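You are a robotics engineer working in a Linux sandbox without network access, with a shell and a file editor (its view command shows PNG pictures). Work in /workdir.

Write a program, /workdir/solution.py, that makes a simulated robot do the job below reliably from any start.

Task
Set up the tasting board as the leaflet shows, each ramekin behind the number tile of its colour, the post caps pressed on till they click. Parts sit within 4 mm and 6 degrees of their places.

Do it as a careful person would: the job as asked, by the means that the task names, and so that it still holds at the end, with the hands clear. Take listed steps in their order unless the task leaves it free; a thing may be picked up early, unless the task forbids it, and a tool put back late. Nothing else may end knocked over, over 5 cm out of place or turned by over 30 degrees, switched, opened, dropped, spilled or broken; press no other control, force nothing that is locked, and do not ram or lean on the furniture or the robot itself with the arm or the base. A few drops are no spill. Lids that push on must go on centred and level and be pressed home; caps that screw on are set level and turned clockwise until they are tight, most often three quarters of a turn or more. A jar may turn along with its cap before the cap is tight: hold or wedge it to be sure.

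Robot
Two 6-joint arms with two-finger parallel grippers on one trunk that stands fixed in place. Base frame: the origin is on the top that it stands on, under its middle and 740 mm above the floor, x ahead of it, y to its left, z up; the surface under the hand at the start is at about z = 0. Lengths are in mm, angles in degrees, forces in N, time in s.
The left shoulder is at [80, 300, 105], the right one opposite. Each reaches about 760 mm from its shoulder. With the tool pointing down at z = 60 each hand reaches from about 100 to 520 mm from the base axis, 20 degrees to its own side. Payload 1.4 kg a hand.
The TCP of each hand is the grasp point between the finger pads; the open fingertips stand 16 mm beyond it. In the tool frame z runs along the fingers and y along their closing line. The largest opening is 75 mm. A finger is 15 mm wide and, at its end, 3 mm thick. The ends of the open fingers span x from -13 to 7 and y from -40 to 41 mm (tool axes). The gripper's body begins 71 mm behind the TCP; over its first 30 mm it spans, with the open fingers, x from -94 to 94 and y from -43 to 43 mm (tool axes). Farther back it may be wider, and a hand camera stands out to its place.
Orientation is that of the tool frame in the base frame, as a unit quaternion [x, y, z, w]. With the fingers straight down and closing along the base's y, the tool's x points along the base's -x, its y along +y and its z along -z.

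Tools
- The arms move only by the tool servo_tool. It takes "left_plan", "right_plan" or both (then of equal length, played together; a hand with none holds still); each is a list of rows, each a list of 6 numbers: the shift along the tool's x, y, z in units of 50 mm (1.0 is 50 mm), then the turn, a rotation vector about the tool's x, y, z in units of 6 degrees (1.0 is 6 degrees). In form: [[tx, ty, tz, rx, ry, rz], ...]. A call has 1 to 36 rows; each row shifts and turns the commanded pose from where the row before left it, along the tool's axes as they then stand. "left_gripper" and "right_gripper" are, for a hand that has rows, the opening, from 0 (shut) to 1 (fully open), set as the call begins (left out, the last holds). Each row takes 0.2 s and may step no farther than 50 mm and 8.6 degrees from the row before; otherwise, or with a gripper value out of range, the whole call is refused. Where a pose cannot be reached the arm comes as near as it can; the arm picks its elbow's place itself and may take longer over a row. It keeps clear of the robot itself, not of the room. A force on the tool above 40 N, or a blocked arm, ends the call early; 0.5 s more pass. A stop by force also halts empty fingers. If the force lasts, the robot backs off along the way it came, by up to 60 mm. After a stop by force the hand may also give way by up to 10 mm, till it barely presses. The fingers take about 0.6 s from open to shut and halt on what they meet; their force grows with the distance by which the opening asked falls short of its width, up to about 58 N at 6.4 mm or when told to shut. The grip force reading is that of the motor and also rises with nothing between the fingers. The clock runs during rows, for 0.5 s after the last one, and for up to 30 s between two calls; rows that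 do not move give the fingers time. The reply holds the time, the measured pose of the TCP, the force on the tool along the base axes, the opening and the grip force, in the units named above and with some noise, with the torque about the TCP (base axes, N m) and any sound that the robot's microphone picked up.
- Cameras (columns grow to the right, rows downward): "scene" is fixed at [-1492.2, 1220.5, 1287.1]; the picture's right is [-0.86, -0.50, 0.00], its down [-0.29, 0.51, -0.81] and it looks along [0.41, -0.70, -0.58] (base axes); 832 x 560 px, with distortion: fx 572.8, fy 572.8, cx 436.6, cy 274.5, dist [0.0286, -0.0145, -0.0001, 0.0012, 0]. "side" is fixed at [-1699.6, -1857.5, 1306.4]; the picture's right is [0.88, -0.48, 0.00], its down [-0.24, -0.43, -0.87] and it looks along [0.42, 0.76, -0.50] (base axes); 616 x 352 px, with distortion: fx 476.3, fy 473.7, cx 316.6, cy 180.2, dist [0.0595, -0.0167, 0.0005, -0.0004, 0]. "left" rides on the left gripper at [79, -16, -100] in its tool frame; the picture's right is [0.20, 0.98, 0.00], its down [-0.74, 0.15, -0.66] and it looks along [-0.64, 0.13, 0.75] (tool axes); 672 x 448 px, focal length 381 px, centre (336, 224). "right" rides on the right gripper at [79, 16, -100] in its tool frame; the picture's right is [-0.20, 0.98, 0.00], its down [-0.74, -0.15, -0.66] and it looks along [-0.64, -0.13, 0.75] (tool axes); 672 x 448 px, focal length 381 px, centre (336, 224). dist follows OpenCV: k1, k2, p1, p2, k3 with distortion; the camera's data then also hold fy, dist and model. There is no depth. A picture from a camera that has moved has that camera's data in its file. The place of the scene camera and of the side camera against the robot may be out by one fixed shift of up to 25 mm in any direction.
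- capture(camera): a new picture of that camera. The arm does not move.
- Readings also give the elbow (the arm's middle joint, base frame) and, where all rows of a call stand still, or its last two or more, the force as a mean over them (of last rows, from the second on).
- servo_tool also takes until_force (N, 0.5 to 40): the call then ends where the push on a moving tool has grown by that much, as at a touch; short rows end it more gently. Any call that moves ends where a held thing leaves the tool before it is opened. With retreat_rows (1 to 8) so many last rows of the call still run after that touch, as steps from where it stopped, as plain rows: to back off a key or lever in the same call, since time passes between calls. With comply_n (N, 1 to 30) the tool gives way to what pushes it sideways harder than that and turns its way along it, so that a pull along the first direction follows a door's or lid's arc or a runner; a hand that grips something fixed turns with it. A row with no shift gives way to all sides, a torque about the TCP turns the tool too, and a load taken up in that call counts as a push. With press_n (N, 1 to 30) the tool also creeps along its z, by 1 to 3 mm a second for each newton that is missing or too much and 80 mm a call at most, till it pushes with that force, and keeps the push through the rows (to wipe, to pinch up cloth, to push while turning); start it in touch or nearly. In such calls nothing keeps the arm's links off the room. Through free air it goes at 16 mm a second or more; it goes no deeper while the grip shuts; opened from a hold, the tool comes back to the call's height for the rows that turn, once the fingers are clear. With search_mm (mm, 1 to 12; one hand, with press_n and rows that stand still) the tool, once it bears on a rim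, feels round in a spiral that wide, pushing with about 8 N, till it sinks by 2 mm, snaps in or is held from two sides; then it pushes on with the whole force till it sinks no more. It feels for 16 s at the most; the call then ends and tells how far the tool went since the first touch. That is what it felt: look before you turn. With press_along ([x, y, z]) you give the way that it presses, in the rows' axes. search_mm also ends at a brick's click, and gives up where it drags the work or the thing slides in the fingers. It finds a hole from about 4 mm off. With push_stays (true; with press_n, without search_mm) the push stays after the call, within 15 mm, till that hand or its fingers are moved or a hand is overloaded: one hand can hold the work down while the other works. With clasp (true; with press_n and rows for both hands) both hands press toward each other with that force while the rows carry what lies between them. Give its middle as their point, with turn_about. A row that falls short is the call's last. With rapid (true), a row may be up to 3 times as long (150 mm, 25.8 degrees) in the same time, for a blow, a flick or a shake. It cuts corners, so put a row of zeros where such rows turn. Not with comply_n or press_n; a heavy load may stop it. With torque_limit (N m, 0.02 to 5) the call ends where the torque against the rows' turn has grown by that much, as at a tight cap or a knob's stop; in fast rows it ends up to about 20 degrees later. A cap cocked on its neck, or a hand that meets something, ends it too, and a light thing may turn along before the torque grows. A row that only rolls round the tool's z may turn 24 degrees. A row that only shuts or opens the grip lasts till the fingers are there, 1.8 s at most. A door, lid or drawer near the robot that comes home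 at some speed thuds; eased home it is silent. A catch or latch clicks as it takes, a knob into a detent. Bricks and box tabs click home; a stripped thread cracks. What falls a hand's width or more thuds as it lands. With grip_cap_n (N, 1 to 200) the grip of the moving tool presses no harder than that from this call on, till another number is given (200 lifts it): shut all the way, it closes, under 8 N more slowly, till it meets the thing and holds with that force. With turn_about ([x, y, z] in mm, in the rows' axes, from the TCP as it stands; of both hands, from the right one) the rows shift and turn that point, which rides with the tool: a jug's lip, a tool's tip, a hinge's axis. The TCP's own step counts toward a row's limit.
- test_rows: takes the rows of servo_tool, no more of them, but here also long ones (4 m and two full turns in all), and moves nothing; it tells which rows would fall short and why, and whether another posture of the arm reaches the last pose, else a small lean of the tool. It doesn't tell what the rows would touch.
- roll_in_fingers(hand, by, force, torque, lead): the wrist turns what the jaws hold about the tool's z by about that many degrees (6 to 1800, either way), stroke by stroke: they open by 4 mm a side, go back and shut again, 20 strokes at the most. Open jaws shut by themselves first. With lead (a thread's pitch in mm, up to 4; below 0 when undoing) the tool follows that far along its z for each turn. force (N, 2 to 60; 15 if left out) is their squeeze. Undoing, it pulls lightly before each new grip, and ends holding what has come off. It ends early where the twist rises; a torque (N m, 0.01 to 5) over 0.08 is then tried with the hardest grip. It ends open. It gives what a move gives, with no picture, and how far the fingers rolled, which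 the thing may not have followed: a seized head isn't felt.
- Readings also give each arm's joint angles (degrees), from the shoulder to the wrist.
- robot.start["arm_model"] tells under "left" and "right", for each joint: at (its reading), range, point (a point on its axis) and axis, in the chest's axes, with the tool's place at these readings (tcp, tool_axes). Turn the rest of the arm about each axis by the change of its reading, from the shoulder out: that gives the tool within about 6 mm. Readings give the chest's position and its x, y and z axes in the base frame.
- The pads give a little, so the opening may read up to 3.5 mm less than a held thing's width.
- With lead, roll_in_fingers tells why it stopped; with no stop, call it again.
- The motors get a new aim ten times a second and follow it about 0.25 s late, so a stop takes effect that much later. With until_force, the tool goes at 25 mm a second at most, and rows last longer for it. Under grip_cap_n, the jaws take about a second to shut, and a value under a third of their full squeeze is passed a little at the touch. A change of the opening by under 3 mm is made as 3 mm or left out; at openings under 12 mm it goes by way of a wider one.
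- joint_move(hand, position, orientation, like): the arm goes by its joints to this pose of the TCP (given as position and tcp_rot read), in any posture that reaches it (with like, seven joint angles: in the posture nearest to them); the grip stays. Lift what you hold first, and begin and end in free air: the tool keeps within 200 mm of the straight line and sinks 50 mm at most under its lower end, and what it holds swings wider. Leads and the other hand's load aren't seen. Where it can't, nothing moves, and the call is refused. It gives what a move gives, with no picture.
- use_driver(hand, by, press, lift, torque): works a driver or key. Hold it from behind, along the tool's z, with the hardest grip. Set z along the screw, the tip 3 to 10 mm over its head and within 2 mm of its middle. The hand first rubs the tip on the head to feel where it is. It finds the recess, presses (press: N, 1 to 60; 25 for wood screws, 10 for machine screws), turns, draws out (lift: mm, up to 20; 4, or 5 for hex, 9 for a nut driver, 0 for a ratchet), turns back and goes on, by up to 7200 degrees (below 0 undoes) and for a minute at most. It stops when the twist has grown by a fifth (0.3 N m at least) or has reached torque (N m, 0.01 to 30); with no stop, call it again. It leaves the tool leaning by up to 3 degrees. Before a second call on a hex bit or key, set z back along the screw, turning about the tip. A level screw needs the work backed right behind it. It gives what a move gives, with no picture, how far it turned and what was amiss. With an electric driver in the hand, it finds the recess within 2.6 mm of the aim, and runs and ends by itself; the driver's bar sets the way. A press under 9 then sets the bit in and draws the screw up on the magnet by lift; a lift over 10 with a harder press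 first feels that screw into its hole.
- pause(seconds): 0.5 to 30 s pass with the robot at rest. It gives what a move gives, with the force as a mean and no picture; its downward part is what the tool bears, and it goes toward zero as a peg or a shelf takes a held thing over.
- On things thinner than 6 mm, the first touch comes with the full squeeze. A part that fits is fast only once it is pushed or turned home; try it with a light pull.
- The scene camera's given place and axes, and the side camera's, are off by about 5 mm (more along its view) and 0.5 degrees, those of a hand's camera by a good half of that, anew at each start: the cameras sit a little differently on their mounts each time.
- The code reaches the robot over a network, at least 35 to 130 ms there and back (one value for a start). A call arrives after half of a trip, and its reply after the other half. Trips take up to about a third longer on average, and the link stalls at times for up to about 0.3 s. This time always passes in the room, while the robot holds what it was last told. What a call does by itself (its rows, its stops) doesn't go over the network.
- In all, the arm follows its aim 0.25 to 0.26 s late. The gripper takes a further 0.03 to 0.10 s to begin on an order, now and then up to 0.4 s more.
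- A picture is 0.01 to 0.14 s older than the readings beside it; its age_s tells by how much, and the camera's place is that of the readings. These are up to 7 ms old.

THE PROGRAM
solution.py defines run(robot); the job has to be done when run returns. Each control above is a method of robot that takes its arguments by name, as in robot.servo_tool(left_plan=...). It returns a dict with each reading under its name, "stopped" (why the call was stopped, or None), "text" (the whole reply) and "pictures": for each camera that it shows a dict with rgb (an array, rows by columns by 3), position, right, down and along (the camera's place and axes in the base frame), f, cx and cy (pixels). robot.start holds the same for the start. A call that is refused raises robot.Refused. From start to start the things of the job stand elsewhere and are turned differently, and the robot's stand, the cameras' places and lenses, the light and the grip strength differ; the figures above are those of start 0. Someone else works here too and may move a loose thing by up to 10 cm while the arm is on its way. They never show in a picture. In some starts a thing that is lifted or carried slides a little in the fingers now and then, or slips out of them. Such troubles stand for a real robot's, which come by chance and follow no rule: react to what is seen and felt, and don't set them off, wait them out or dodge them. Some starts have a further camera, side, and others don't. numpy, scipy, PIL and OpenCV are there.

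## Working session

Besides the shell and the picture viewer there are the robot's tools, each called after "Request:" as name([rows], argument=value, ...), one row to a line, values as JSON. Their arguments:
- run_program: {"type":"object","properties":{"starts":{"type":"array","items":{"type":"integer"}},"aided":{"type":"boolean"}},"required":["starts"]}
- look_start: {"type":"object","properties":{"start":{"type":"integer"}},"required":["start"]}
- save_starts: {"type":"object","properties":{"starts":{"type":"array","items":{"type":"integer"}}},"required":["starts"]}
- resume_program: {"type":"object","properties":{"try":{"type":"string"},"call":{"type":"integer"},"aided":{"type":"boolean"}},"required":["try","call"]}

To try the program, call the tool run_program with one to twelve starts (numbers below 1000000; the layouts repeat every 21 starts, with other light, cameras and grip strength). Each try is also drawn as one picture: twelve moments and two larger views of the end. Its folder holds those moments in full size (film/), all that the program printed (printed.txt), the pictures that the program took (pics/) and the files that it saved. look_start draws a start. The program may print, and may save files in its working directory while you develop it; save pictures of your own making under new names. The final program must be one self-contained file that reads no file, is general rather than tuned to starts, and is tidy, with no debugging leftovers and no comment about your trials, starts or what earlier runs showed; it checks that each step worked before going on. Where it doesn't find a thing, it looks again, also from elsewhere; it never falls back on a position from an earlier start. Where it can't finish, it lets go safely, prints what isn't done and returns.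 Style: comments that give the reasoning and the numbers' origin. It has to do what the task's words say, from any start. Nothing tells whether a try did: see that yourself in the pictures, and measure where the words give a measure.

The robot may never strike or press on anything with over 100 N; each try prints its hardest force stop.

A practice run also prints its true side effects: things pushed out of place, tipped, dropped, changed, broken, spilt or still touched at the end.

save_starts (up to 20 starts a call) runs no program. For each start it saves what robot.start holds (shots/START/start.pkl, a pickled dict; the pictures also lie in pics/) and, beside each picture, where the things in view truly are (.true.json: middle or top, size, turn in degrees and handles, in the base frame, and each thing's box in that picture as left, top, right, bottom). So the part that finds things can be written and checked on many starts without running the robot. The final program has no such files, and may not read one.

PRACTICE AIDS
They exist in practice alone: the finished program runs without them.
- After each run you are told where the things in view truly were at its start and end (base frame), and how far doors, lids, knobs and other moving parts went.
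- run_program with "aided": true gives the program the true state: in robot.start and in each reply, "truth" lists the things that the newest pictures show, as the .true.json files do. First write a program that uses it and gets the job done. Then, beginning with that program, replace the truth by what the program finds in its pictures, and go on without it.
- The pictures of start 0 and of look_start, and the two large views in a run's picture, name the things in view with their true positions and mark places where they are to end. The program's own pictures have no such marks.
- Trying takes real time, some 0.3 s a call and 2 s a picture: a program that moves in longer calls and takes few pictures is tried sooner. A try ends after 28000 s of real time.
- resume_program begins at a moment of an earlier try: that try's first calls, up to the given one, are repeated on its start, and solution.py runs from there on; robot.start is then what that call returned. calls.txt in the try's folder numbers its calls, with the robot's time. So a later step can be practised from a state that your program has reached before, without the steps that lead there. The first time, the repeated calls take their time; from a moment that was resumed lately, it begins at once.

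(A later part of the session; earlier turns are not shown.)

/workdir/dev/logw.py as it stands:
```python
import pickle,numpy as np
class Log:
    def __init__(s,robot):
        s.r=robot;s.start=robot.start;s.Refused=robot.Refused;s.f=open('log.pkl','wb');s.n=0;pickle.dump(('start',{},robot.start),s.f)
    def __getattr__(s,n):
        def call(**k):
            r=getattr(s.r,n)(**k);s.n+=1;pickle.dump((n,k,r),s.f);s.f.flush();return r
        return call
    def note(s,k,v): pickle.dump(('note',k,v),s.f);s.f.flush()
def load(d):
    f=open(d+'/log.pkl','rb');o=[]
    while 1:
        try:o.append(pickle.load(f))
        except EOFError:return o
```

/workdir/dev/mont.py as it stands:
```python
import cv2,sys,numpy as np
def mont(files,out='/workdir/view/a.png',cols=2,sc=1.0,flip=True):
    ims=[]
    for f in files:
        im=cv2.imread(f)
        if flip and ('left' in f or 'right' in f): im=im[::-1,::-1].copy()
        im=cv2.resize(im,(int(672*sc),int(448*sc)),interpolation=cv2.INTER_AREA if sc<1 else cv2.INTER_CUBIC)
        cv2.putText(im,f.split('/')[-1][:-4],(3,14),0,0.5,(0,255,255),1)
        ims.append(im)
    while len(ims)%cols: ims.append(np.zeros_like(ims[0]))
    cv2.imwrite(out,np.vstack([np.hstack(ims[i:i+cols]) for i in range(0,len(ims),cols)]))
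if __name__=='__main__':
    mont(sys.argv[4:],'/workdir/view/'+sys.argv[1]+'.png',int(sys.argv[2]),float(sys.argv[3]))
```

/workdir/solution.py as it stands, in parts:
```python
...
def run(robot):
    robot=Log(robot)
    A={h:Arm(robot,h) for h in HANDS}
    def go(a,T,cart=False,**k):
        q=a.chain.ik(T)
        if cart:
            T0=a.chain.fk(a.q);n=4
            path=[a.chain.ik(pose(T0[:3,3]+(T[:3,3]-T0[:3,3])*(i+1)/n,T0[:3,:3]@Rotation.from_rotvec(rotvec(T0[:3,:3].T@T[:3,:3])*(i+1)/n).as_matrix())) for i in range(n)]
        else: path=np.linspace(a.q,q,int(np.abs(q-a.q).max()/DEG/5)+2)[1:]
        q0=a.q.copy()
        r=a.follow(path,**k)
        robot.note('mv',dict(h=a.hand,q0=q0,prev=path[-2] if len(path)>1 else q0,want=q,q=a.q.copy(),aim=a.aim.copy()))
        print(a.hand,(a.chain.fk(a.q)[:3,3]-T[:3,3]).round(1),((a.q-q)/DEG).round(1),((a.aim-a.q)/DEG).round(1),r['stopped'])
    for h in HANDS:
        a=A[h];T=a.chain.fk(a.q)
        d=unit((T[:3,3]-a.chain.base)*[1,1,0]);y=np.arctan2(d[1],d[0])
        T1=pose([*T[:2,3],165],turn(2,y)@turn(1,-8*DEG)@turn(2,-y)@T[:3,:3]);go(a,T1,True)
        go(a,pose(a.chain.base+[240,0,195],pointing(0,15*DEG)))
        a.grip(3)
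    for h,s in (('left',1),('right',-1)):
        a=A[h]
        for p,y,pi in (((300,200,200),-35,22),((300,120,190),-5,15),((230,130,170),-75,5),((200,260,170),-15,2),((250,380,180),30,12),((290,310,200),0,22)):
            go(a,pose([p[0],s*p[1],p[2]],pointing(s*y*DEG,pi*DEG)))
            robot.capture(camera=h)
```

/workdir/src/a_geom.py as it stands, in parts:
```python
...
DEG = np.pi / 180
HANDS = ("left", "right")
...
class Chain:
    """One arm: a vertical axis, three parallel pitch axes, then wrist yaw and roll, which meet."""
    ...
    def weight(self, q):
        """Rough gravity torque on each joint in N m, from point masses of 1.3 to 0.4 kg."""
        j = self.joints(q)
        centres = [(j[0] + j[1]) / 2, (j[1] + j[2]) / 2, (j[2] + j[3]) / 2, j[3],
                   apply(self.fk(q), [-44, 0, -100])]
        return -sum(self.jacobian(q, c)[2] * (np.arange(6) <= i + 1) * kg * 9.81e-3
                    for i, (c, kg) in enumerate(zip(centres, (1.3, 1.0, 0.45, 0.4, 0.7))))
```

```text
truly, at the start (base frame, mm): tasting board middle [444.0, 54.0, 12.0], turned -77.0 degrees; tasting ramekin middle [436.0, 287.0, 17.0], turned -79.0 degrees; number tile middle [256.0, -20.0, 23.0], turned -85.0 degrees; tasting spoon middle [357.0, -388.0, 70.0], turned -50.0 degrees; tasting ramekin middle [352.0, 274.0, 17.0], turned -73.0 degrees; number tile middle [270.0, -163.0, 23.0], turned -85.0 degrees; tasting spoon middle [403.0, -349.0, 70.0], turned -50.0 degrees; tasting ramekin middle [479.0, 381.0, 17.0], turned -86.0 degrees; number tile middle [249.0, 52.0, 23.0], turned -85.0 degrees; tasting spoon middle [449.0, -310.0, 70.0], turned -50.0 degrees; tasting ramekin middle [311.0, 379.0, 17.0], turned -82.0 degrees; number tile middle [263.0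, -91.0, 23.0], turned -85.0 degrees; tasting spoon middle [494.0, -271.0, 70.0], turned -50.0 degrees; rail post middle [423.0, -195.0, 49.0], turned -97.0 degrees; rail post middle [495.0, -203.0, 49.0], turned -97.0 degrees; spoon rail middle [309.0, 14.0, 6.0], turned -77.0 degrees
truly, at the end (base frame, mm): tasting board middle [444.0, 54.0, 12.0], turned -77.0 degrees; tasting ramekin middle [436.0, 287.0, 17.0], turned -79.0 degrees; number tile middle [256.0, -20.0, 23.0], turned -85.0 degrees; tasting spoon middle [357.0, -388.0, 70.0], turned -50.0 degrees; tasting ramekin middle [352.0, 274.0, 17.0], turned -73.0 degrees; number tile middle [270.0, -163.0, 23.0], turned -85.0 degrees; tasting spoon middle [403.0, -349.0, 70.0], turned -50.0 degrees; tasting ramekin middle [479.0, 381.0, 17.0], turned -86.0 degrees; number tile middle [249.0, 52.0, 23.0], turned -85.0 degrees; tasting spoon middle [449.0, -310.0, 70.0], turned -50.0 degrees; tasting ramekin middle [311.0, 379.0, 17.0], turned -82.0 degrees; number tile middle [263.0, -91.0, 23.0], turned -85.0 degrees; tasting spoon middle [494.0, -271.0, 70.0], turned -50.0 degrees; rail post middle [423.0, -195.0, 49.0], turned -97.0 degrees; rail post middle [495.0, -203.0, 49.0], turned -97.0 degrees; spoon rail middle [309.0, 14.0, 6.0], turned -77.0 degrees
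left [-0.5  1.  -3.2] [0.2 0.4 0.2 0.  0.1 0.1] [ 0.3 -1.4 -1.2  1.2  0.5 -0.1] None
left [-0.3 -1.3  2.2] [ 0.  -0.2 -0.3  0.2  0.5  0.1] [ 0.3 -1.2  1.3 -1.4 -1.1  0.4] None
right [ 1.1  1.9 -2.2] [ 0.3  0.2  0.3 -0.2 -0.3 -0. ] [ 0.2 -1.2 -1.3  1.4  0.9  0.5] None
right [-1.2  0.7  0.4] [ 0.1 -0.2  0.   0.2 -0.1 -0.2] [ 0.1 -1.1  1.  -1.4  1.   0.7] None
left [-0.8  0.8 -1. ] [-0.1  0.1  0.1  0.2 -0.3 -0.2] [-0.4 -1.3  1.2 -1.6  0.8  0.6] None
left [ 0.1  1.  -1.1] [ 0.  -0.   0.3 -0.2 -0.   0.8] [-0.5  1.  -1.5  1.4 -1.  -1.3] None
left [-1.1  2.3 -0.1] [ 0.1 -0.3  0.4  0.2 -0.1 -0.1] [-0.6 -0.9  0.9  1.2  1.   0.7] None
left [ 0.5 -0.2 -1.6] [ 0.1 -0.3  0.5 -0.6  0.  -0.2] [ 0.2 -0.6  0.3  1.8 -1.  -1.1] None
left [ 3.5  2.  -0. ] [ 0.   0.6 -0.4 -0.4 -0.2 -0.3] [ 0.2  0.4 -1.1 -1.2 -0.8 -0.8] None
left [ 0.9 -1.7 -2.5] [-0.5  0.4  0.2 -0.2 -0.2 -0.3] [-0.1 -1.  -1.3 -1.   1.2  1. ] None
right [-0.2 -2.9 -0.3] [-0.3 -0.2  0.2  0.   0.5  0.5] [ 0.4 -0.8  0.7 -1.4 -1.1 -1. ] None
right [-1.8  0.  -1.4] [ 0.1 -0.2  0.5 -0.1 -0.2 -0.2] [ 0.3  1.2 -1.8  1.5  1.1  0.9] None
right [ 0.8 -0.4 -1. ] [-0.1  0.4 -0.1  0.2  0.1  0. ] [ 0.4 -1.2  0.9  1.3 -1.2 -1. ] None
right [ 1.8  3.2 -0.4] [ 1.   0.2 -0.1 -0.5 -0.4 -1.4] [-1.5 -1.5  1.   1.8  1.5  2.3] None
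right [ 6.   1.4 -2.2] [ 0.9  0.7 -0.  -0.9  0.2  1.2] [-2.4  0.5 -1.8 -0.5  1.3  1.1] None
right [0.7 6.3 1.5] [ 1.1  0.1 -0.4  0.2 -0.9 -0.7] [-0.7 -1.6 -1.4 -0.7 -0.4 -0.3] None

start 10: the program ran to its end; ended at 51 s after 30 calls; force stops 0; side effects: none; picture: runs/007_start10/film.png
truly, at the start (base frame, mm): tasting board middle [445.0, -30.0, 12.0], turned -91.0 degrees; tasting ramekin middle [502.0, 216.0, 17.0], turned -91.0 degrees; number tile middle [244.0, 73.0, 23.0], turned -88.0 degrees; tasting spoon middle [417.0, -370.0, 70.0], turned -105.0 degrees; tasting ramekin middle [414.0, 206.0, 17.0], turned 144.0 degrees; number tile middle [248.0, -71.0, 23.0], turned -88.0 degrees; tasting spoon middle [475.0, -386.0, 70.0], turned -105.0 degrees; tasting ramekin middle [525.0, 305.0, 17.0], turned -92.0 degrees; number tile middle [242.0, 145.0, 23.0], turned -88.0 degrees; tasting spoon middle [533.0, -401.0, 70.0], turned -105.0 degrees; tasting ramekin middle [377.0, 326.0, 17.0], turned -81.0 degrees; number tile middle [246.0, 1.0, 23.0], turned -88.0 degrees; tasting spoon middle [590.0, -417.0, 70.0], turned -105.0 degrees; rail post middle [332.0, -269.0, 49.0], turned -99.0 degrees; rail post middle [403.0, -280.0, 49.0], turned -99.0 degrees; spoon rail middle [318.0, -30.0, 6.0], turned -99.0 degrees
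truly, at the end (base frame, mm): tasting board middle [445.0, -30.0, 12.0], turned -91.0 degrees; tasting ramekin middle [502.0, 216.0, 17.0], turned -91.0 degrees; number tile middle [244.0, 73.0, 23.0], turned -88.0 degrees; tasting spoon middle [417.0, -370.0, 70.0], turned -105.0 degrees; tasting ramekin middle [414.0, 206.0, 17.0], turned 144.0 degrees; number tile middle [248.0, -71.0, 23.0], turned -88.0 degrees; tasting spoon middle [475.0, -386.0, 70.0], turned -105.0 degrees; tasting ramekin middle [525.0, 305.0, 17.0], turned -92.0 degrees; number tile middle [242.0, 145.0, 23.0], turned -88.0 degrees; tasting spoon middle [533.0, -401.0, 70.0], turned -105.0 degrees; tasting ramekin middle [377.0, 326.0, 17.0], turned -81.0 degrees; number tile middle [246.0, 1.0, 23.0], turned -88.0 degrees; tasting spoon middle [590.0, -417.0, 70.0], turned -105.0 degrees; rail post middle [332.0, -269.0, 49.0], turned -99.0 degrees; rail post middle [403.0, -280.0, 49.0], turned -99.0 degrees; spoon rail middle [318.0, -30.0, 6.0], turned -99.0 degrees
left [ 1.8  0.2 -3.7] [ 0.   0.8 -0.2 -0.1  0.   0.1] [ 0.5 -1.8 -0.8  1.3  0.6  0.4] None
left [-3.7 -3.3  3.8] [-0.4 -1.  -0.   0.5  0.4 -0.8] [ 0.9 -0.8  1.  -1.7 -1.   1.3] None
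right [-2.  -0.5 -3.1] [-0.1  0.4  0.3  0.4 -0.2 -0.1] [-0.4 -1.4 -1.3  0.8 -0.4 -0.4] None
right [-2.2  1.8  1.6] [ 0.  -0.4 -0.   0.4 -0.5  0.3] [-0.4 -1.   1.  -1.6  1.1 -0.8] None
left [ 0.9  1.1 -3. ] [-0.1  0.3  0.4 -0.3 -0.6  0.3] [-0.4 -1.1  0.6 -1.4  1.1  0.9] None
left [-1.5  1.3 -3.9] [-0.  -0.3  1.2 -0.6  0.1  0.7] [-0.4  1.3 -2.   1.9 -1.1 -1.2] None
left [-1.5  1.5  0.3] [ 0.1  0.  -0.1  0.5  0.1 -0.2] [-0.5 -1.1  0.7  1.3  1.   1.1] None
left [ 2.4 -1.9 -0.2] [-0.5  0.1 -0.1 -0.6  0.2  1.1] [ 1.4 -1.2  0.8  1.9 -1.3 -2.3] None
left [10.3 -1.3 -0.9] [-1.3  1.5 -0.9 -0.9 -0.2 -1.6] [ 2.6 -0.2 -1.1 -0.5 -1.1 -0.7] None
left [-0.1 -6.5  0.1] [-1.6  0.6 -0.6  0.7  0.3  0.6] [ 1.1 -1.8 -0.5 -1.2  0.7  0.5] None
right [-0.4 -1.4 -1.6] [0.1 0.1 0.2 0.1 0.7 0.3] [ 0.4 -1.   0.8 -1.7 -1.1 -1.1] None
right [3.2 1.7 0.5] [-0.2  0.4 -0.5 -0.4 -0.2 -0.5] [ 0.5  0.6 -0.8  1.2  1.4  1. ] None
right [-0.1  1.4 -0.7] [ 0.2  0.1  0.1 -0.2 -0.2 -0.1] [ 0.4 -1.1  0.8  1.5 -1.  -1. ] None
right [3.7 7.5 0.8] [ 2.8  0.9 -0.8 -0.5  0.  -1.5] [-3.2 -2.   1.6  1.9  1.4  2.5] None
right [11.9  2.  -3. ] [ 1.3  2.  -0.8 -1.2 -0.2  1.6] [-4.4 -1.3 -0.  -0.5  1.5  1. ] None
right [-0.6 13.7 -3.7] [ 3.3  0.3  0.5 -0.  -0.4 -0.8] [-2.9 -2.3 -0.5 -0.4 -0.5 -0.2] None
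```

```bash
cd /workdir/dev; cat > t2.py <<'E'
import sys;sys.path.insert(0,'/workdir/src')
from a_geom import *
from logw import load
import re
for s in (0,9,10):
    log=load(f'../runs/007_start{s}');C={h:Chain(log[0][2],h) for h in HANDS}
    for i,(n,k,r) in enumerate(log):
        if n=='servo_tool':
            t=[l for l in r['text'].split('\n') if not re.match(r'(t:|left_|right_|chest|(left|right) joints allow)',l)]
            if t: print(s,i,t,(log[i+1][2]['aim']/DEG).round(1),(log[i+1][2]['q0']/DEG).round(1))
log=load('../runs/007_start0')
for i,(n,k,r) in enumerate(log):
    if n=='note' and r['h']=='right':print((r['want']/DEG).round(1),((r['aim']-r['q'])/DEG).round(1),len(log[i-1][1]['right_plan']),log[i-1][2]['t'])
E
python3 t2.py
```

```text
0 38 ['right hand out of reach, approached as far as the arm can: row 15 (row 15: joint 4 at its end (1 is at the shoulder); short by 8.0 mm and 4.0 degrees)'] [ 15.5 -19.9 110.1  88.6  91.    1.5] [ 48.2  -1.3  95.2  81.9  88.1 -26.3]
9 38 ['right hand out of reach, approached as far as the arm can: row 15 (row 15: joint 4 at its end (1 is at the shoulder); short by 5.0 mm and 2.0 degrees)'] [ 15.2 -19.9 110.3  88.6  91.1   1.6] [ 48.   -1.3  95.1  82.1  87.8 -26.7]
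10 20 ['left hand out of reach, approached as far as the arm can: row 15 (row 15: joint 4 at its end (1 is at the shoulder); short by 4.0 mm and 2.0 degrees)'] [-14.9 -19.8 110.2  88.6  88.9  -2. ] [-48.1  -1.7  95.3  82.5  92.4  26.5]
10 38 ['right hand out of reach, approached as far as the arm can: row 15 (row 15: joint 4 at its end (1 is at the shoulder); short by 9.0 mm and 4.0 degrees)'] [ 15.4 -19.9 110.2  88.7  91.4   1.8] [ 48.3  -1.6  95.4  81.7  87.6 -26.8]
[ 0.5 19.1 72.2 81.1 88.7  0.8] [-0.2 -1.2 -1.3  1.2 -0.7 -0.5] 6 7.9
[-0. -9. 96. 78. 90. -0.] [-0.4 -1.1  1.4 -1.9  0.9 -0.8] 8 10.1
[ 21.5 -10.6  97.1  72.1  85.  -12.6] [ 0.2 -0.8  0.5 -1.3 -0.9 -0.9] 12 34.0
[36.9  4.3 84.3 78.6 97.9 31. ] [ 0.1  1.  -1.3  1.3  1.   0.8] 11 37.0
[ 48.1  -1.7  95.3  81.9  87.7 -26.8] [ 0.  -1.2  0.7  1.4 -1.3 -1.4] 14 40.5
[ 15.7 -18.7 109.5  87.2  90.    0.7] [-2.7 -1.7  1.2  2.   1.1  2.8] 16 44.3
[-23.1 -14.2 103.4  78.9  91.4   6.7] [-4.6 -0.9 -0.6  0.   1.1  0.7] 11 47.2
[ -2.8 -17.  101.8  73.2  89.   -2.6] [-2.4 -2.3  0.  -0.8 -0.3  0.4] 10 50.0
```

```bash
cd /workdir/dev; cat > t3.py <<'E'
import sys;sys.path.insert(0,'/workdir/src')
from a_geom import *
from logw import load
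D=[]
for s in (1,2,4,5,6,7,8):
    log=load(f'../runs/007_start{s}');C={h:Chain(log[0][2],h) for h in HANDS}
    for n,k,r in log:
        if n=='note':
            D.append(np.r_[(r['q']-r['q0'])/DEG,(r['aim']-r['q'])/DEG,C[r['h']].weight(r['q'])])
D=np.array(D)
for j in range(6):
    m=np.abs(D[:,j])>2;sg=np.sign(D[m,j]);t=D[m,12+j]
    A=np.c_[sg,sg*np.abs(t),np.ones(m.sum()),t]
    x=np.linalg.lstsq(A,D[m,6+j],rcond=1e-2)[0];print(j,x.round(2),np.std(A@x-D[m,6+j]).round(2),t.min().round(1),t.max().round(1),m.sum())
E
python3 t3.py; cd ..; sed -i 's/((200,260,170),-15,2)/((200,260,170),-15,6)/; s/^        print(a.hand.*$//' solution.py
```

```text
0 [ 0.44  0.   -0.04  0.  ] 0.24 -0.0 -0.0 85
1 [ 0.34  0.15 -0.15  0.  ] 0.22 2.2 7.9 99
2 [ 0.04  0.2  -0.01 -0.04] 0.31 5.0 5.4 81
3 [ 1.25  0.08  0.03 -0.11] 0.25 0.1 0.5 97
4 [ 0.98  0.22 -0.03 -0.23] 0.24 -0.1 0.1 69
5 [ 0.95  0.   -0.02 -0.  ] 0.29 -0.0 0.0 85
```

Request:
run_program(starts=[11,12,13,14,15,16,17,18,19,20])

```text
start 11: the program ran to its end; ended at 50 s after 30 calls; force stops 0; side effects: none; picture: runs/008_start11/film.png
truly, at the start (base frame, mm): tasting board middle [425.0, 42.0, 12.0], turned -78.0 degrees; tasting ramekin middle [413.0, 279.0, 17.0], turned -93.0 degrees; number tile middle [227.0, 48.0, 23.0], turned -99.0 degrees; tasting spoon middle [344.0, -341.0, 70.0], turned -91.0 degrees; tasting ramekin middle [295.0, 244.0, 17.0], turned -67.0 degrees; number tile middle [204.0, -95.0, 23.0], turned -99.0 degrees; tasting spoon middle [404.0, -342.0, 70.0], turned -91.0 degrees; tasting ramekin middle [489.0, 387.0, 17.0], turned -98.0 degrees; number tile middle [239.0, 119.0, 23.0], turned -99.0 degrees; tasting spoon middle [464.0, -342.0,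 70.0], turned -91.0 degrees; tasting ramekin middle [351.0, 351.0, 17.0], turned -63.0 degrees; number tile middle [216.0, -23.0, 23.0], turned -99.0 degrees; tasting spoon middle [524.0, -343.0, 70.0], turned -91.0 degrees; rail post middle [424.0, -249.0, 49.0], turned -63.0 degrees; rail post middle [488.0, -216.0, 49.0], turned -63.0 degrees; spoon rail middle [325.0, -1.0, 6.0], turned -79.0 degrees
truly, at the end (base frame, mm): tasting board middle [425.0, 42.0, 12.0], turned -78.0 degrees; tasting ramekin middle [413.0, 279.0, 17.0], turned -93.0 degrees; number tile middle [227.0, 48.0, 23.0], turned -99.0 degrees; tasting spoon middle [344.0, -341.0, 70.0], turned -91.0 degrees; tasting ramekin middle [295.0, 244.0, 17.0], turned -67.0 degrees; number tile middle [204.0, -95.0, 23.0], turned -99.0 degrees; tasting spoon middle [404.0, -342.0, 70.0], turned -91.0 degrees; tasting ramekin middle [489.0, 387.0, 17.0], turned -98.0 degrees; number tile middle [239.0, 119.0, 23.0], turned -99.0 degrees; tasting spoon middle [464.0, -342.0, 70.0], turned -91.0 degrees; tasting ramekin middle [351.0, 351.0, 17.0], turned -63.0 degrees; number tile middle [216.0, -23.0, 23.0], turned -99.0 degrees; tasting spoon middle [524.0, -343.0, 70.0], turned -91.0 degrees; rail post middle [424.0, -249.0, 49.0], turned -63.0 degrees; rail post middle [488.0, -216.0, 49.0], turned -63.0 degrees; spoon rail middle [325.0, -1.0, 6.0], turned -79.0 degrees

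start 12: the program ran to its end; ended at 48 s after 30 calls; force stops 0; side effects: none; picture: runs/008_start12/film.png
truly, at the start (base frame, mm): tasting board middle [405.0, -18.0, 12.0], turned -96.0 degrees; tasting ramekin middle [453.0, 228.0, 17.0], turned -93.0 degrees; number tile middle [210.0, -34.0, 23.0], turned -89.0 degrees; tasting spoon middle [324.0, -377.0, 70.0], turned -100.0 degrees; tasting ramekin middle [376.0, 214.0, 17.0], turned -78.0 degrees; number tile middle [212.0, -178.0, 23.0], turned -89.0 degrees; tasting spoon middle [384.0, -387.0, 70.0], turned -100.0 degrees; tasting ramekin middle [491.0, 316.0, 17.0], turned -129.0 degrees; number tile middle [209.0, 38.0, 23.0], turned -89.0 degrees; tasting spoon middle [443.0, -398.0, 70.0], turned -100.0 degrees; tasting ramekin middle [397.0, 338.0, 17.0], turned -77.0 degrees; number tile middle [211.0, -106.0, 23.0], turned -89.0 degrees; tasting spoon middle [502.0, -409.0, 70.0], turned -100.0 degrees; rail post middle [323.0, -263.0, 49.0], turned -118.0 degrees; rail post middle [386.0, -297.0, 49.0], turned -118.0 degrees; spoon rail middle [276.0, -5.0, 6.0], turned -90.0 degrees
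truly, at the end (base frame, mm): tasting board middle [405.0, -18.0, 12.0], turned -96.0 degrees; tasting ramekin middle [453.0, 228.0, 17.0], turned -93.0 degrees; number tile middle [210.0, -34.0, 23.0], turned -89.0 degrees; tasting spoon middle [324.0, -377.0, 70.0], turned -100.0 degrees; tasting ramekin middle [376.0, 214.0, 17.0], turned -78.0 degrees; number tile middle [212.0, -178.0, 23.0], turned -89.0 degrees; tasting spoon middle [384.0, -387.0, 70.0], turned -100.0 degrees; tasting ramekin middle [491.0, 316.0, 17.0], turned -129.0 degrees; number tile middle [209.0, 38.0, 23.0], turned -89.0 degrees; tasting spoon middle [443.0, -398.0, 70.0], turned -100.0 degrees; tasting ramekin middle [397.0, 338.0, 17.0], turned -77.0 degrees; number tile middle [211.0, -106.0, 23.0], turned -89.0 degrees; tasting spoon middle [502.0, -409.0, 70.0], turned -100.0 degrees; rail post middle [323.0, -263.0, 49.0], turned -118.0 degrees; rail post middle [386.0, -297.0, 49.0], turned -118.0 degrees; spoon rail middle [276.0, -5.0, 6.0], turned -90.0 degrees

start 13: the program ran to its end; ended at 48 s after 30 calls; force stops 0; side effects: none; picture: runs/008_start13/film.png
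truly, at the start (base frame, mm): tasting board middle [435.0, 34.0, 12.0], turned -76.0 degrees; tasting ramekin middle [389.0, 274.0, 17.0], turned -75.0 degrees; number tile middle [217.0, 44.0, 23.0], turned -92.0 degrees; tasting spoon middle [363.0, -321.0, 70.0], turned -78.0 degrees; tasting ramekin middle [308.0, 253.0, 17.0], turned -71.0 degrees; number tile middle [212.0, -100.0, 23.0], turned -92.0 degrees; tasting spoon middle [422.0, -302.0, 70.0], turned -8.0 degrees; tasting ramekin middle [436.0, 395.0, 17.0], turned -45.0 degrees; number tile middle [220.0, 116.0, 23.0], turned -92.0 degrees; tasting spoon middle [480.0, -297.0, 70.0], turned -78.0 degrees; tasting ramekin middle [276.0, 347.0, 17.0], turned -79.0 degrees; number tile middle [214.0, -28.0, 23.0], turned -92.0 degrees; tasting spoon middle [539.0, -285.0, 70.0], turned -78.0 degrees; rail post middle [390.0, -239.0, 49.0], turned -58.0 degrees; rail post middle [451.0, -201.0, 49.0], turned -58.0 degrees; spoon rail middle [319.0, -12.0, 6.0], turned -75.0 degrees
truly, at the end (base frame, mm): tasting board middle [435.0, 34.0, 12.0], turned -76.0 degrees; tasting ramekin middle [389.0, 274.0, 17.0], turned -75.0 degrees; number tile middle [217.0, 44.0, 23.0], turned -92.0 degrees; tasting spoon middle [363.0, -321.0, 70.0], turned -78.0 degrees; tasting ramekin middle [308.0, 253.0, 17.0], turned -71.0 degrees; number tile middle [212.0, -100.0, 23.0], turned -92.0 degrees; tasting spoon middle [422.0, -302.0, 70.0], turned -8.0 degrees; tasting ramekin middle [436.0, 395.0, 17.0], turned -45.0 degrees; number tile middle [220.0, 116.0, 23.0], turned -92.0 degrees; tasting spoon middle [480.0, -297.0, 70.0], turned -78.0 degrees; tasting ramekin middle [276.0, 347.0, 17.0],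 turned -79.0 degrees; number tile middle [214.0, -28.0, 23.0], turned -92.0 degrees; tasting spoon middle [539.0, -285.0, 70.0], turned -78.0 degrees; rail post middle [390.0, -239.0, 49.0], turned -58.0 degrees; rail post middle [451.0, -201.0, 49.0], turned -58.0 degrees; spoon rail middle [319.0, -12.0, 6.0], turned -75.0 degrees

start 14: the program ran to its end; ended at 49 s after 30 calls; force stops 0; side effects: none; picture: runs/008_start14/film.png
truly, at the start (base frame, mm): tasting board middle [440.0, 37.0, 12.0], turned -75.0 degrees; tasting ramekin middle [439.0, 313.0, 17.0], turned -80.0 degrees; number tile middle [231.0, 121.0, 23.0], turned -81.0 degrees; tasting spoon middle [450.0, -364.0, 70.0], turned -59.0 degrees; tasting ramekin middle [328.0, 251.0, 17.0], turned -83.0 degrees; number tile middle [253.0, -21.0, 23.0], turned -81.0 degrees; tasting spoon middle [502.0, -333.0, 70.0], turned -59.0 degrees; tasting ramekin middle [524.0, 406.0, 17.0], turned -57.0 degrees; tasting spoon middle [553.0, -302.0, 70.0], turned -59.0 degrees; tasting ramekin middle [340.0, 351.0, 17.0], turned -98.0 degrees; number tile middle [242.0, 50.0, 23.0], turned -81.0 degrees; tasting spoon middle [604.0, -271.0, 70.0], turned -59.0 degrees; rail post middle [368.0, -229.0, 49.0], turned -69.0 degrees; rail post middle [435.0, -203.0, 49.0], turned -69.0 degrees; spoon rail middle [316.0, 10.0, 6.0], turned -80.0 degrees; post cap middle [232.0, 265.0, 9.0], turned -86.0 degrees
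truly, at the end (base frame, mm): tasting board middle [440.0, 37.0, 12.0], turned -75.0 degrees; tasting ramekin middle [439.0, 313.0, 17.0], turned -80.0 degrees; number tile middle [231.0, 121.0, 23.0], turned -81.0 degrees; tasting spoon middle [450.0, -364.0, 70.0], turned -59.0 degrees; tasting ramekin middle [328.0, 251.0, 17.0], turned -83.0 degrees; number tile middle [253.0, -21.0, 23.0], turned -81.0 degrees; tasting spoon middle [502.0, -333.0, 70.0], turned -59.0 degrees; tasting ramekin middle [524.0, 406.0, 17.0], turned -57.0 degrees; number tile middle [221.0, 192.0, 23.0], turned -81.0 degrees; tasting spoon middle [553.0, -302.0, 70.0], turned -59.0 degrees; tasting ramekin middle [340.0, 351.0, 17.0], turned -98.0 degrees; number tile middle [242.0, 50.0, 23.0], turned -81.0 degrees; tasting spoon middle [604.0, -271.0, 70.0], turned -59.0 degrees; rail post middle [368.0, -229.0, 49.0], turned -69.0 degrees; rail post middle [435.0, -203.0, 49.0], turned -69.0 degrees; spoon rail middle [316.0, 10.0, 6.0], turned -80.0 degrees

start 15: the program ran to its end; ended at 49 s after 30 calls; force stops 0; side effects: none; picture: runs/008_start15/film.png
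truly, at the start (base frame, mm): tasting board middle [446.0, 11.0, 12.0], turned -90.0 degrees; tasting ramekin middle [457.0, 259.0, 17.0], turned -91.0 degrees; number tile middle [269.0, -77.0, 23.0], turned -99.0 degrees; tasting spoon middle [284.0, -387.0, 70.0], turned -67.0 degrees; tasting ramekin middle [365.0, 254.0, 17.0], turned -89.0 degrees; number tile middle [247.0, -219.0, 23.0], turned -99.0 degrees; tasting spoon middle [339.0, -363.0, 70.0], turned -67.0 degrees; tasting ramekin middle [535.0, 287.0, 17.0], turned -71.0 degrees; number tile middle [280.0, -6.0, 23.0], turned -99.0 degrees; tasting spoon middle [394.0, -339.0, 70.0], turned -67.0 degrees; tasting ramekin middle [393.0, 336.0, 17.0], turned -107.0 degrees; number tile middle [258.0, -148.0, 23.0], turned -99.0 degrees; tasting spoon middle [449.0, -315.0, 70.0], turned -67.0 degrees; rail post middle [346.0, -212.0, 49.0], turned -101.0 degrees; rail post middle [417.0, -225.0, 49.0], turned -101.0 degrees; spoon rail middle [341.0, 19.0, 6.0], turned -89.0 degrees
truly, at the end (base frame, mm): tasting board middle [446.0, 11.0, 12.0], turned -90.0 degrees; tasting ramekin middle [457.0, 259.0, 17.0], turned -91.0 degrees; number tile middle [269.0, -77.0, 23.0], turned -99.0 degrees; tasting spoon middle [284.0, -387.0, 70.0], turned -67.0 degrees; tasting ramekin middle [365.0, 254.0, 17.0], turned -89.0 degrees; number tile middle [247.0, -219.0, 23.0], turned -99.0 degrees; tasting spoon middle [339.0, -363.0, 70.0], turned -67.0 degrees; tasting ramekin middle [535.0, 287.0, 17.0], turned -71.0 degrees; number tile middle [280.0, -6.0, 23.0], turned -99.0 degrees; tasting spoon middle [394.0, -339.0, 70.0], turned -67.0 degrees; tasting ramekin middle [393.0, 336.0, 17.0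], turned -107.0 degrees; number tile middle [258.0, -148.0, 23.0], turned -99.0 degrees; tasting spoon middle [449.0, -315.0, 70.0], turned -67.0 degrees; rail post middle [346.0, -212.0, 49.0], turned -101.0 degrees; rail post middle [417.0, -225.0, 49.0], turned -101.0 degrees; spoon rail middle [341.0, 19.0, 6.0], turned -89.0 degrees

start 16: the program ran to its end; ended at 49 s after 30 calls; force stops 0; side effects: none; picture: runs/008_start16/film.png
truly, at the start (base frame, mm): tasting board middle [442.0, 33.0, 12.0], turned -78.0 degrees; tasting ramekin middle [437.0, 319.0, 17.0], turned -79.0 degrees; number tile middle [323.0, 31.0, 23.0], turned -85.0 degrees; tasting spoon middle [355.0, -324.0, 70.0], turned -65.0 degrees; tasting ramekin middle [257.0, 168.0, 17.0], turned -78.0 degrees; number tile middle [336.0, -112.0, 23.0], turned -85.0 degrees; tasting spoon middle [410.0, -299.0, 70.0], turned 0.0 degrees; tasting ramekin middle [560.0, 437.0, 17.0], turned -103.0 degrees; number tile middle [316.0, 103.0, 23.0], turned -85.0 degrees; tasting spoon middle [464.0, -273.0, 70.0], turned -65.0 degrees; tasting ramekin middle [365.0, 268.0, 17.0], turned -104.0 degrees; number tile middle [330.0, -40.0, 23.0], turned -85.0 degrees; tasting spoon middle [518.0, -247.0, 70.0], turned -65.0 degrees; rail post middle [435.0, -187.0, 49.0], turned -81.0 degrees; rail post middle [506.0, -176.0, 49.0], turned -81.0 degrees; spoon rail middle [173.0, -40.0, 6.0], turned -66.0 degrees
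truly, at the end (base frame, mm): tasting board middle [442.0, 33.0, 12.0], turned -78.0 degrees; tasting ramekin middle [437.0, 319.0, 17.0], turned -79.0 degrees; number tile middle [323.0, 31.0, 23.0], turned -85.0 degrees; tasting spoon middle [355.0, -324.0, 70.0], turned -65.0 degrees; tasting ramekin middle [257.0, 168.0, 17.0], turned -78.0 degrees; number tile middle [336.0, -112.0, 23.0], turned -85.0 degrees; tasting spoon middle [410.0, -298.0, 70.0], turned 0.0 degrees; tasting ramekin middle [560.0, 437.0, 17.0], turned -103.0 degrees; number tile middle [316.0, 103.0, 23.0], turned -85.0 degrees; tasting spoon middle [464.0, -273.0, 70.0], turned -65.0 degrees; tasting ramekin middle [365.0, 268.0, 17.0], turned -104.0 degrees; number tile middle [330.0, -40.0, 23.0], turned -85.0 degrees; tasting spoon middle [518.0, -247.0, 70.0], turned -65.0 degrees; rail post middle [435.0, -187.0, 49.0], turned -81.0 degrees; rail post middle [506.0, -176.0, 49.0], turned -81.0 degrees; spoon rail middle [173.0, -40.0, 6.0], turned -66.0 degrees

start 17: the program ran to its end; ended at 49 s after 30 calls; force stops 0; side effects: none; picture: runs/008_start17/film.png
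truly, at the start (base frame, mm): tasting board middle [484.0, 70.0, 12.0], turned -107.0 degrees; tasting ramekin middle [584.0, 300.0, 17.0], turned -111.0 degrees; number tile middle [304.0, 142.0, 23.0], turned -121.0 degrees; tasting spoon middle [279.0, -182.0, 70.0], turned -116.0 degrees; tasting ramekin middle [470.0, 325.0, 17.0], turned -98.0 degrees; number tile middle [229.0, 19.0, 23.0], turned -121.0 degrees; tasting spoon middle [333.0, -209.0, 70.0], turned -116.0 degrees; tasting ramekin middle [602.0, 414.0, 17.0], turned 84.0 degrees; number tile middle [341.0, 204.0, 23.0], turned -121.0 degrees; tasting spoon middle [386.0, -236.0, 70.0], turned -116.0 degrees; tasting ramekin middle [515.0, 396.0, 17.0], turned -113.0 degrees; number tile middle [267.0, 80.0, 23.0], turned -121.0 degrees; tasting spoon middle [439.0, -266.0, 70.0], turned -117.0 degrees; rail post middle [346.0, -128.0, 49.0], turned -109.0 degrees; rail post middle [414.0, -152.0, 49.0], turned -109.0 degrees; spoon rail middle [381.0, 108.0, 6.0], turned -103.0 degrees
truly, at the end (base frame, mm): tasting board middle [484.0, 70.0, 12.0], turned -107.0 degrees; tasting ramekin middle [584.0, 300.0, 17.0], turned -111.0 degrees; number tile middle [304.0, 142.0, 23.0], turned -121.0 degrees; tasting spoon middle [279.0, -182.0, 70.0], turned -116.0 degrees; tasting ramekin middle [470.0, 325.0, 17.0], turned -98.0 degrees; number tile middle [229.0, 19.0, 23.0], turned -121.0 degrees; tasting spoon middle [333.0, -209.0, 70.0], turned -116.0 degrees; tasting ramekin middle [602.0, 414.0, 17.0], turned 84.0 degrees; number tile middle [341.0, 204.0, 23.0], turned -121.0 degrees; tasting spoon middle [386.0, -236.0, 70.0], turned -116.0 degrees; tasting ramekin middle [515.0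, 396.0, 17.0], turned -113.0 degrees; number tile middle [267.0, 80.0, 23.0], turned -121.0 degrees; tasting spoon middle [439.0, -266.0, 70.0], turned -117.0 degrees; rail post middle [346.0, -128.0, 49.0], turned -109.0 degrees; rail post middle [414.0, -152.0, 49.0], turned -109.0 degrees; spoon rail middle [381.0, 108.0, 6.0], turned -103.0 degrees

start 18: the program ran to its end; ended at 49 s after 30 calls; force stops 0; side effects: none; picture: runs/008_start18/film.png
truly, at the start (base frame, mm): tasting board middle [401.0, 32.0, 12.0], turned -78.0 degrees; tasting ramekin middle [486.0, 325.0, 17.0], turned -83.0 degrees; number tile middle [258.0, 74.0, 23.0], turned -83.0 degrees; tasting spoon middle [377.0, -253.0, 70.0], turned -110.0 degrees; tasting ramekin middle [404.0, 264.0, 17.0], turned -77.0 degrees; number tile middle [276.0, -68.0, 23.0], turned -83.0 degrees; tasting spoon middle [433.0, -273.0, 70.0], turned -110.0 degrees; tasting ramekin middle [438.0, 429.0, 17.0], turned -91.0 degrees; number tile middle [248.0, 146.0, 23.0], turned -83.0 degrees; tasting spoon middle [490.0, -293.0, 70.0], turned -110.0 degrees; tasting ramekin middle [313.0, 318.0, 17.0], turned -79.0 degrees; number tile middle [267.0, 3.0, 23.0], turned -83.0 degrees; tasting spoon middle [546.0, -313.0, 70.0], turned -110.0 degrees; rail post middle [419.0, -185.0, 49.0], turned -83.0 degrees; rail post middle [490.0, -176.0, 49.0], turned -83.0 degrees; spoon rail middle [126.0, 31.0, 6.0], turned -98.0 degrees
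truly, at the end (base frame, mm): tasting board middle [401.0, 32.0, 12.0], turned -78.0 degrees; tasting ramekin middle [486.0, 325.0, 17.0], turned -83.0 degrees; number tile middle [258.0, 74.0, 23.0], turned -83.0 degrees; tasting spoon middle [377.0, -253.0, 70.0], turned -110.0 degrees; tasting ramekin middle [404.0, 264.0, 17.0], turned -77.0 degrees; number tile middle [276.0, -68.0, 23.0], turned -83.0 degrees; tasting spoon middle [433.0, -273.0, 70.0], turned -110.0 degrees; tasting ramekin middle [438.0, 429.0, 17.0], turned -91.0 degrees; number tile middle [248.0, 146.0, 23.0], turned -83.0 degrees; tasting spoon middle [490.0, -293.0, 70.0], turned -110.0 degrees; tasting ramekin middle [313.0, 318.0, 17.0], turned -79.0 degrees; number tile middle [267.0, 3.0, 23.0], turned -83.0 degrees; tasting spoon middle [546.0, -313.0, 70.0], turned -110.0 degrees; rail post middle [419.0, -185.0, 49.0], turned -83.0 degrees; rail post middle [490.0, -176.0, 49.0], turned -83.0 degrees; spoon rail middle [126.0, 31.0, 6.0], turned -98.0 degrees

start 19: the program ran to its end; ended at 49 s after 30 calls; force stops 0; side effects: none; picture: runs/008_start19/film.png
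truly, at the start (base frame, mm): tasting board middle [418.0, 25.0, 12.0], turned -76.0 degrees; tasting ramekin middle [560.0, 273.0, 17.0], turned -111.0 degrees; number tile middle [273.0, 34.0, 23.0], turned -83.0 degrees; tasting spoon middle [448.0, -375.0, 70.0], turned -73.0 degrees; tasting ramekin middle [417.0, 254.0, 17.0], turned -91.0 degrees; number tile middle [290.0, -109.0, 23.0], turned -83.0 degrees; tasting spoon middle [505.0, -358.0, 70.0], turned -73.0 degrees; tasting ramekin middle [514.0, 356.0, 17.0], turned -103.0 degrees; number tile middle [264.0, 106.0, 23.0], turned -83.0 degrees; tasting spoon middle [563.0, -341.0, 70.0], turned -73.0 degrees; tasting ramekin middle [350.0, 355.0, 17.0], turned -100.0 degrees; number tile middle [282.0, -37.0, 23.0], turned -83.0 degrees; tasting spoon middle [620.0, -324.0, 70.0], turned -73.0 degrees; rail post middle [431.0, -198.0, 49.0], turned -98.0 degrees; rail post middle [502.0, -207.0, 49.0], turned -98.0 degrees; spoon rail middle [241.0, -119.0, 6.0], turned 97.0 degrees
truly, at the end (base frame, mm): tasting board middle [418.0, 25.0, 12.0], turned -76.0 degrees; tasting ramekin middle [560.0, 273.0, 17.0], turned -111.0 degrees; number tile middle [273.0, 34.0, 23.0], turned -83.0 degrees; tasting spoon middle [448.0, -375.0, 70.0], turned -73.0 degrees; tasting ramekin middle [417.0, 254.0, 17.0], turned -91.0 degrees; number tile middle [290.0, -109.0, 23.0], turned -83.0 degrees; tasting spoon middle [505.0, -358.0, 70.0], turned -73.0 degrees; tasting ramekin middle [514.0, 356.0, 17.0], turned -103.0 degrees; number tile middle [264.0, 106.0, 23.0], turned -83.0 degrees; tasting spoon middle [563.0, -341.0, 70.0], turned -73.0 degrees; tasting ramekin middle [350.0, 355.0,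 17.0], turned -100.0 degrees; number tile middle [282.0, -37.0, 23.0], turned -83.0 degrees; tasting spoon middle [620.0, -324.0, 70.0], turned -73.0 degrees; rail post middle [431.0, -198.0, 49.0], turned -98.0 degrees; rail post middle [502.0, -207.0, 49.0], turned -98.0 degrees; spoon rail middle [241.0, -119.0, 6.0], turned 97.0 degrees

start 20: the program ran to its end; ended at 47 s after 30 calls; force stops 0; side effects: none; picture: runs/008_start20/film.png
truly, at the start (base frame, mm): tasting board middle [423.0, -33.0, 12.0], turned -86.0 degrees; tasting ramekin middle [489.0, 257.0, 17.0], turned -87.0 degrees; number tile middle [232.0, 76.0, 23.0], turned -89.0 degrees; tasting spoon middle [346.0, -330.0, 70.0], turned -87.0 degrees; tasting ramekin middle [373.0, 198.0, 17.0], turned -72.0 degrees; number tile middle [234.0, -68.0, 23.0], turned -89.0 degrees; tasting spoon middle [406.0, -327.0, 70.0], turned -87.0 degrees; tasting ramekin middle [503.0, 363.0, 17.0], turned -98.0 degrees; number tile middle [231.0, 148.0, 23.0], turned -89.0 degrees; tasting spoon middle [465.0, -324.0, 70.0], turned -87.0 degrees; tasting ramekin middle [330.0, 306.0, 17.0], turned -83.0 degrees; number tile middle [233.0, 4.0, 23.0], turned -89.0 degrees; tasting spoon middle [525.0, -322.0, 70.0], turned -87.0 degrees; rail post middle [396.0, -248.0, 49.0], turned -92.0 degrees; rail post middle [468.0, -251.0, 49.0], turned -92.0 degrees; spoon rail middle [306.0, 17.0, 6.0], turned -86.0 degrees
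truly, at the end (base frame, mm): tasting board middle [423.0, -33.0, 12.0], turned -86.0 degrees; tasting ramekin middle [489.0, 257.0, 17.0], turned -87.0 degrees; number tile middle [232.0, 76.0, 23.0], turned -89.0 degrees; tasting spoon middle [346.0, -330.0, 70.0], turned -87.0 degrees; tasting ramekin middle [373.0, 198.0, 17.0], turned -72.0 degrees; number tile middle [234.0, -68.0, 23.0], turned -89.0 degrees; tasting spoon middle [406.0, -327.0, 70.0], turned -87.0 degrees; tasting ramekin middle [503.0, 363.0, 17.0], turned -98.0 degrees; number tile middle [231.0, 148.0, 23.0], turned -89.0 degrees; tasting spoon middle [465.0, -324.0, 70.0], turned -87.0 degrees; tasting ramekin middle [330.0, 306.0, 17.0], turned -83.0 degrees; number tile middle [233.0, 4.0, 23.0], turned -89.0 degrees; tasting spoon middle [525.0, -322.0, 70.0], turned -87.0 degrees; rail post middle [396.0, -248.0, 49.0], turned -92.0 degrees; rail post middle [468.0, -251.0, 49.0], turned -92.0 degrees; spoon rail middle [306.0, 17.0, 6.0], turned -86.0 degrees
```

```bash
cd /workdir; mkdir -p data; for s in $(seq 0 10); do ln -sfn ../runs/007_start$s data/s$s; done; for s in $(seq 11 20); do ln -sfn ../runs/008_start$s data/s$s; done
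python3 dev/mont.py a 4 0.7 $(ls data/s7/pics/*left.png | tail -6) $(ls data/s7/pics/*right.png | tail -6)
python3 dev/mont.py b 5 0.55 $(for s in $(seq 1 20); do ls data/s$s/pics/*left.png | sed -n 2p; done)
```

```text
(no output)
```

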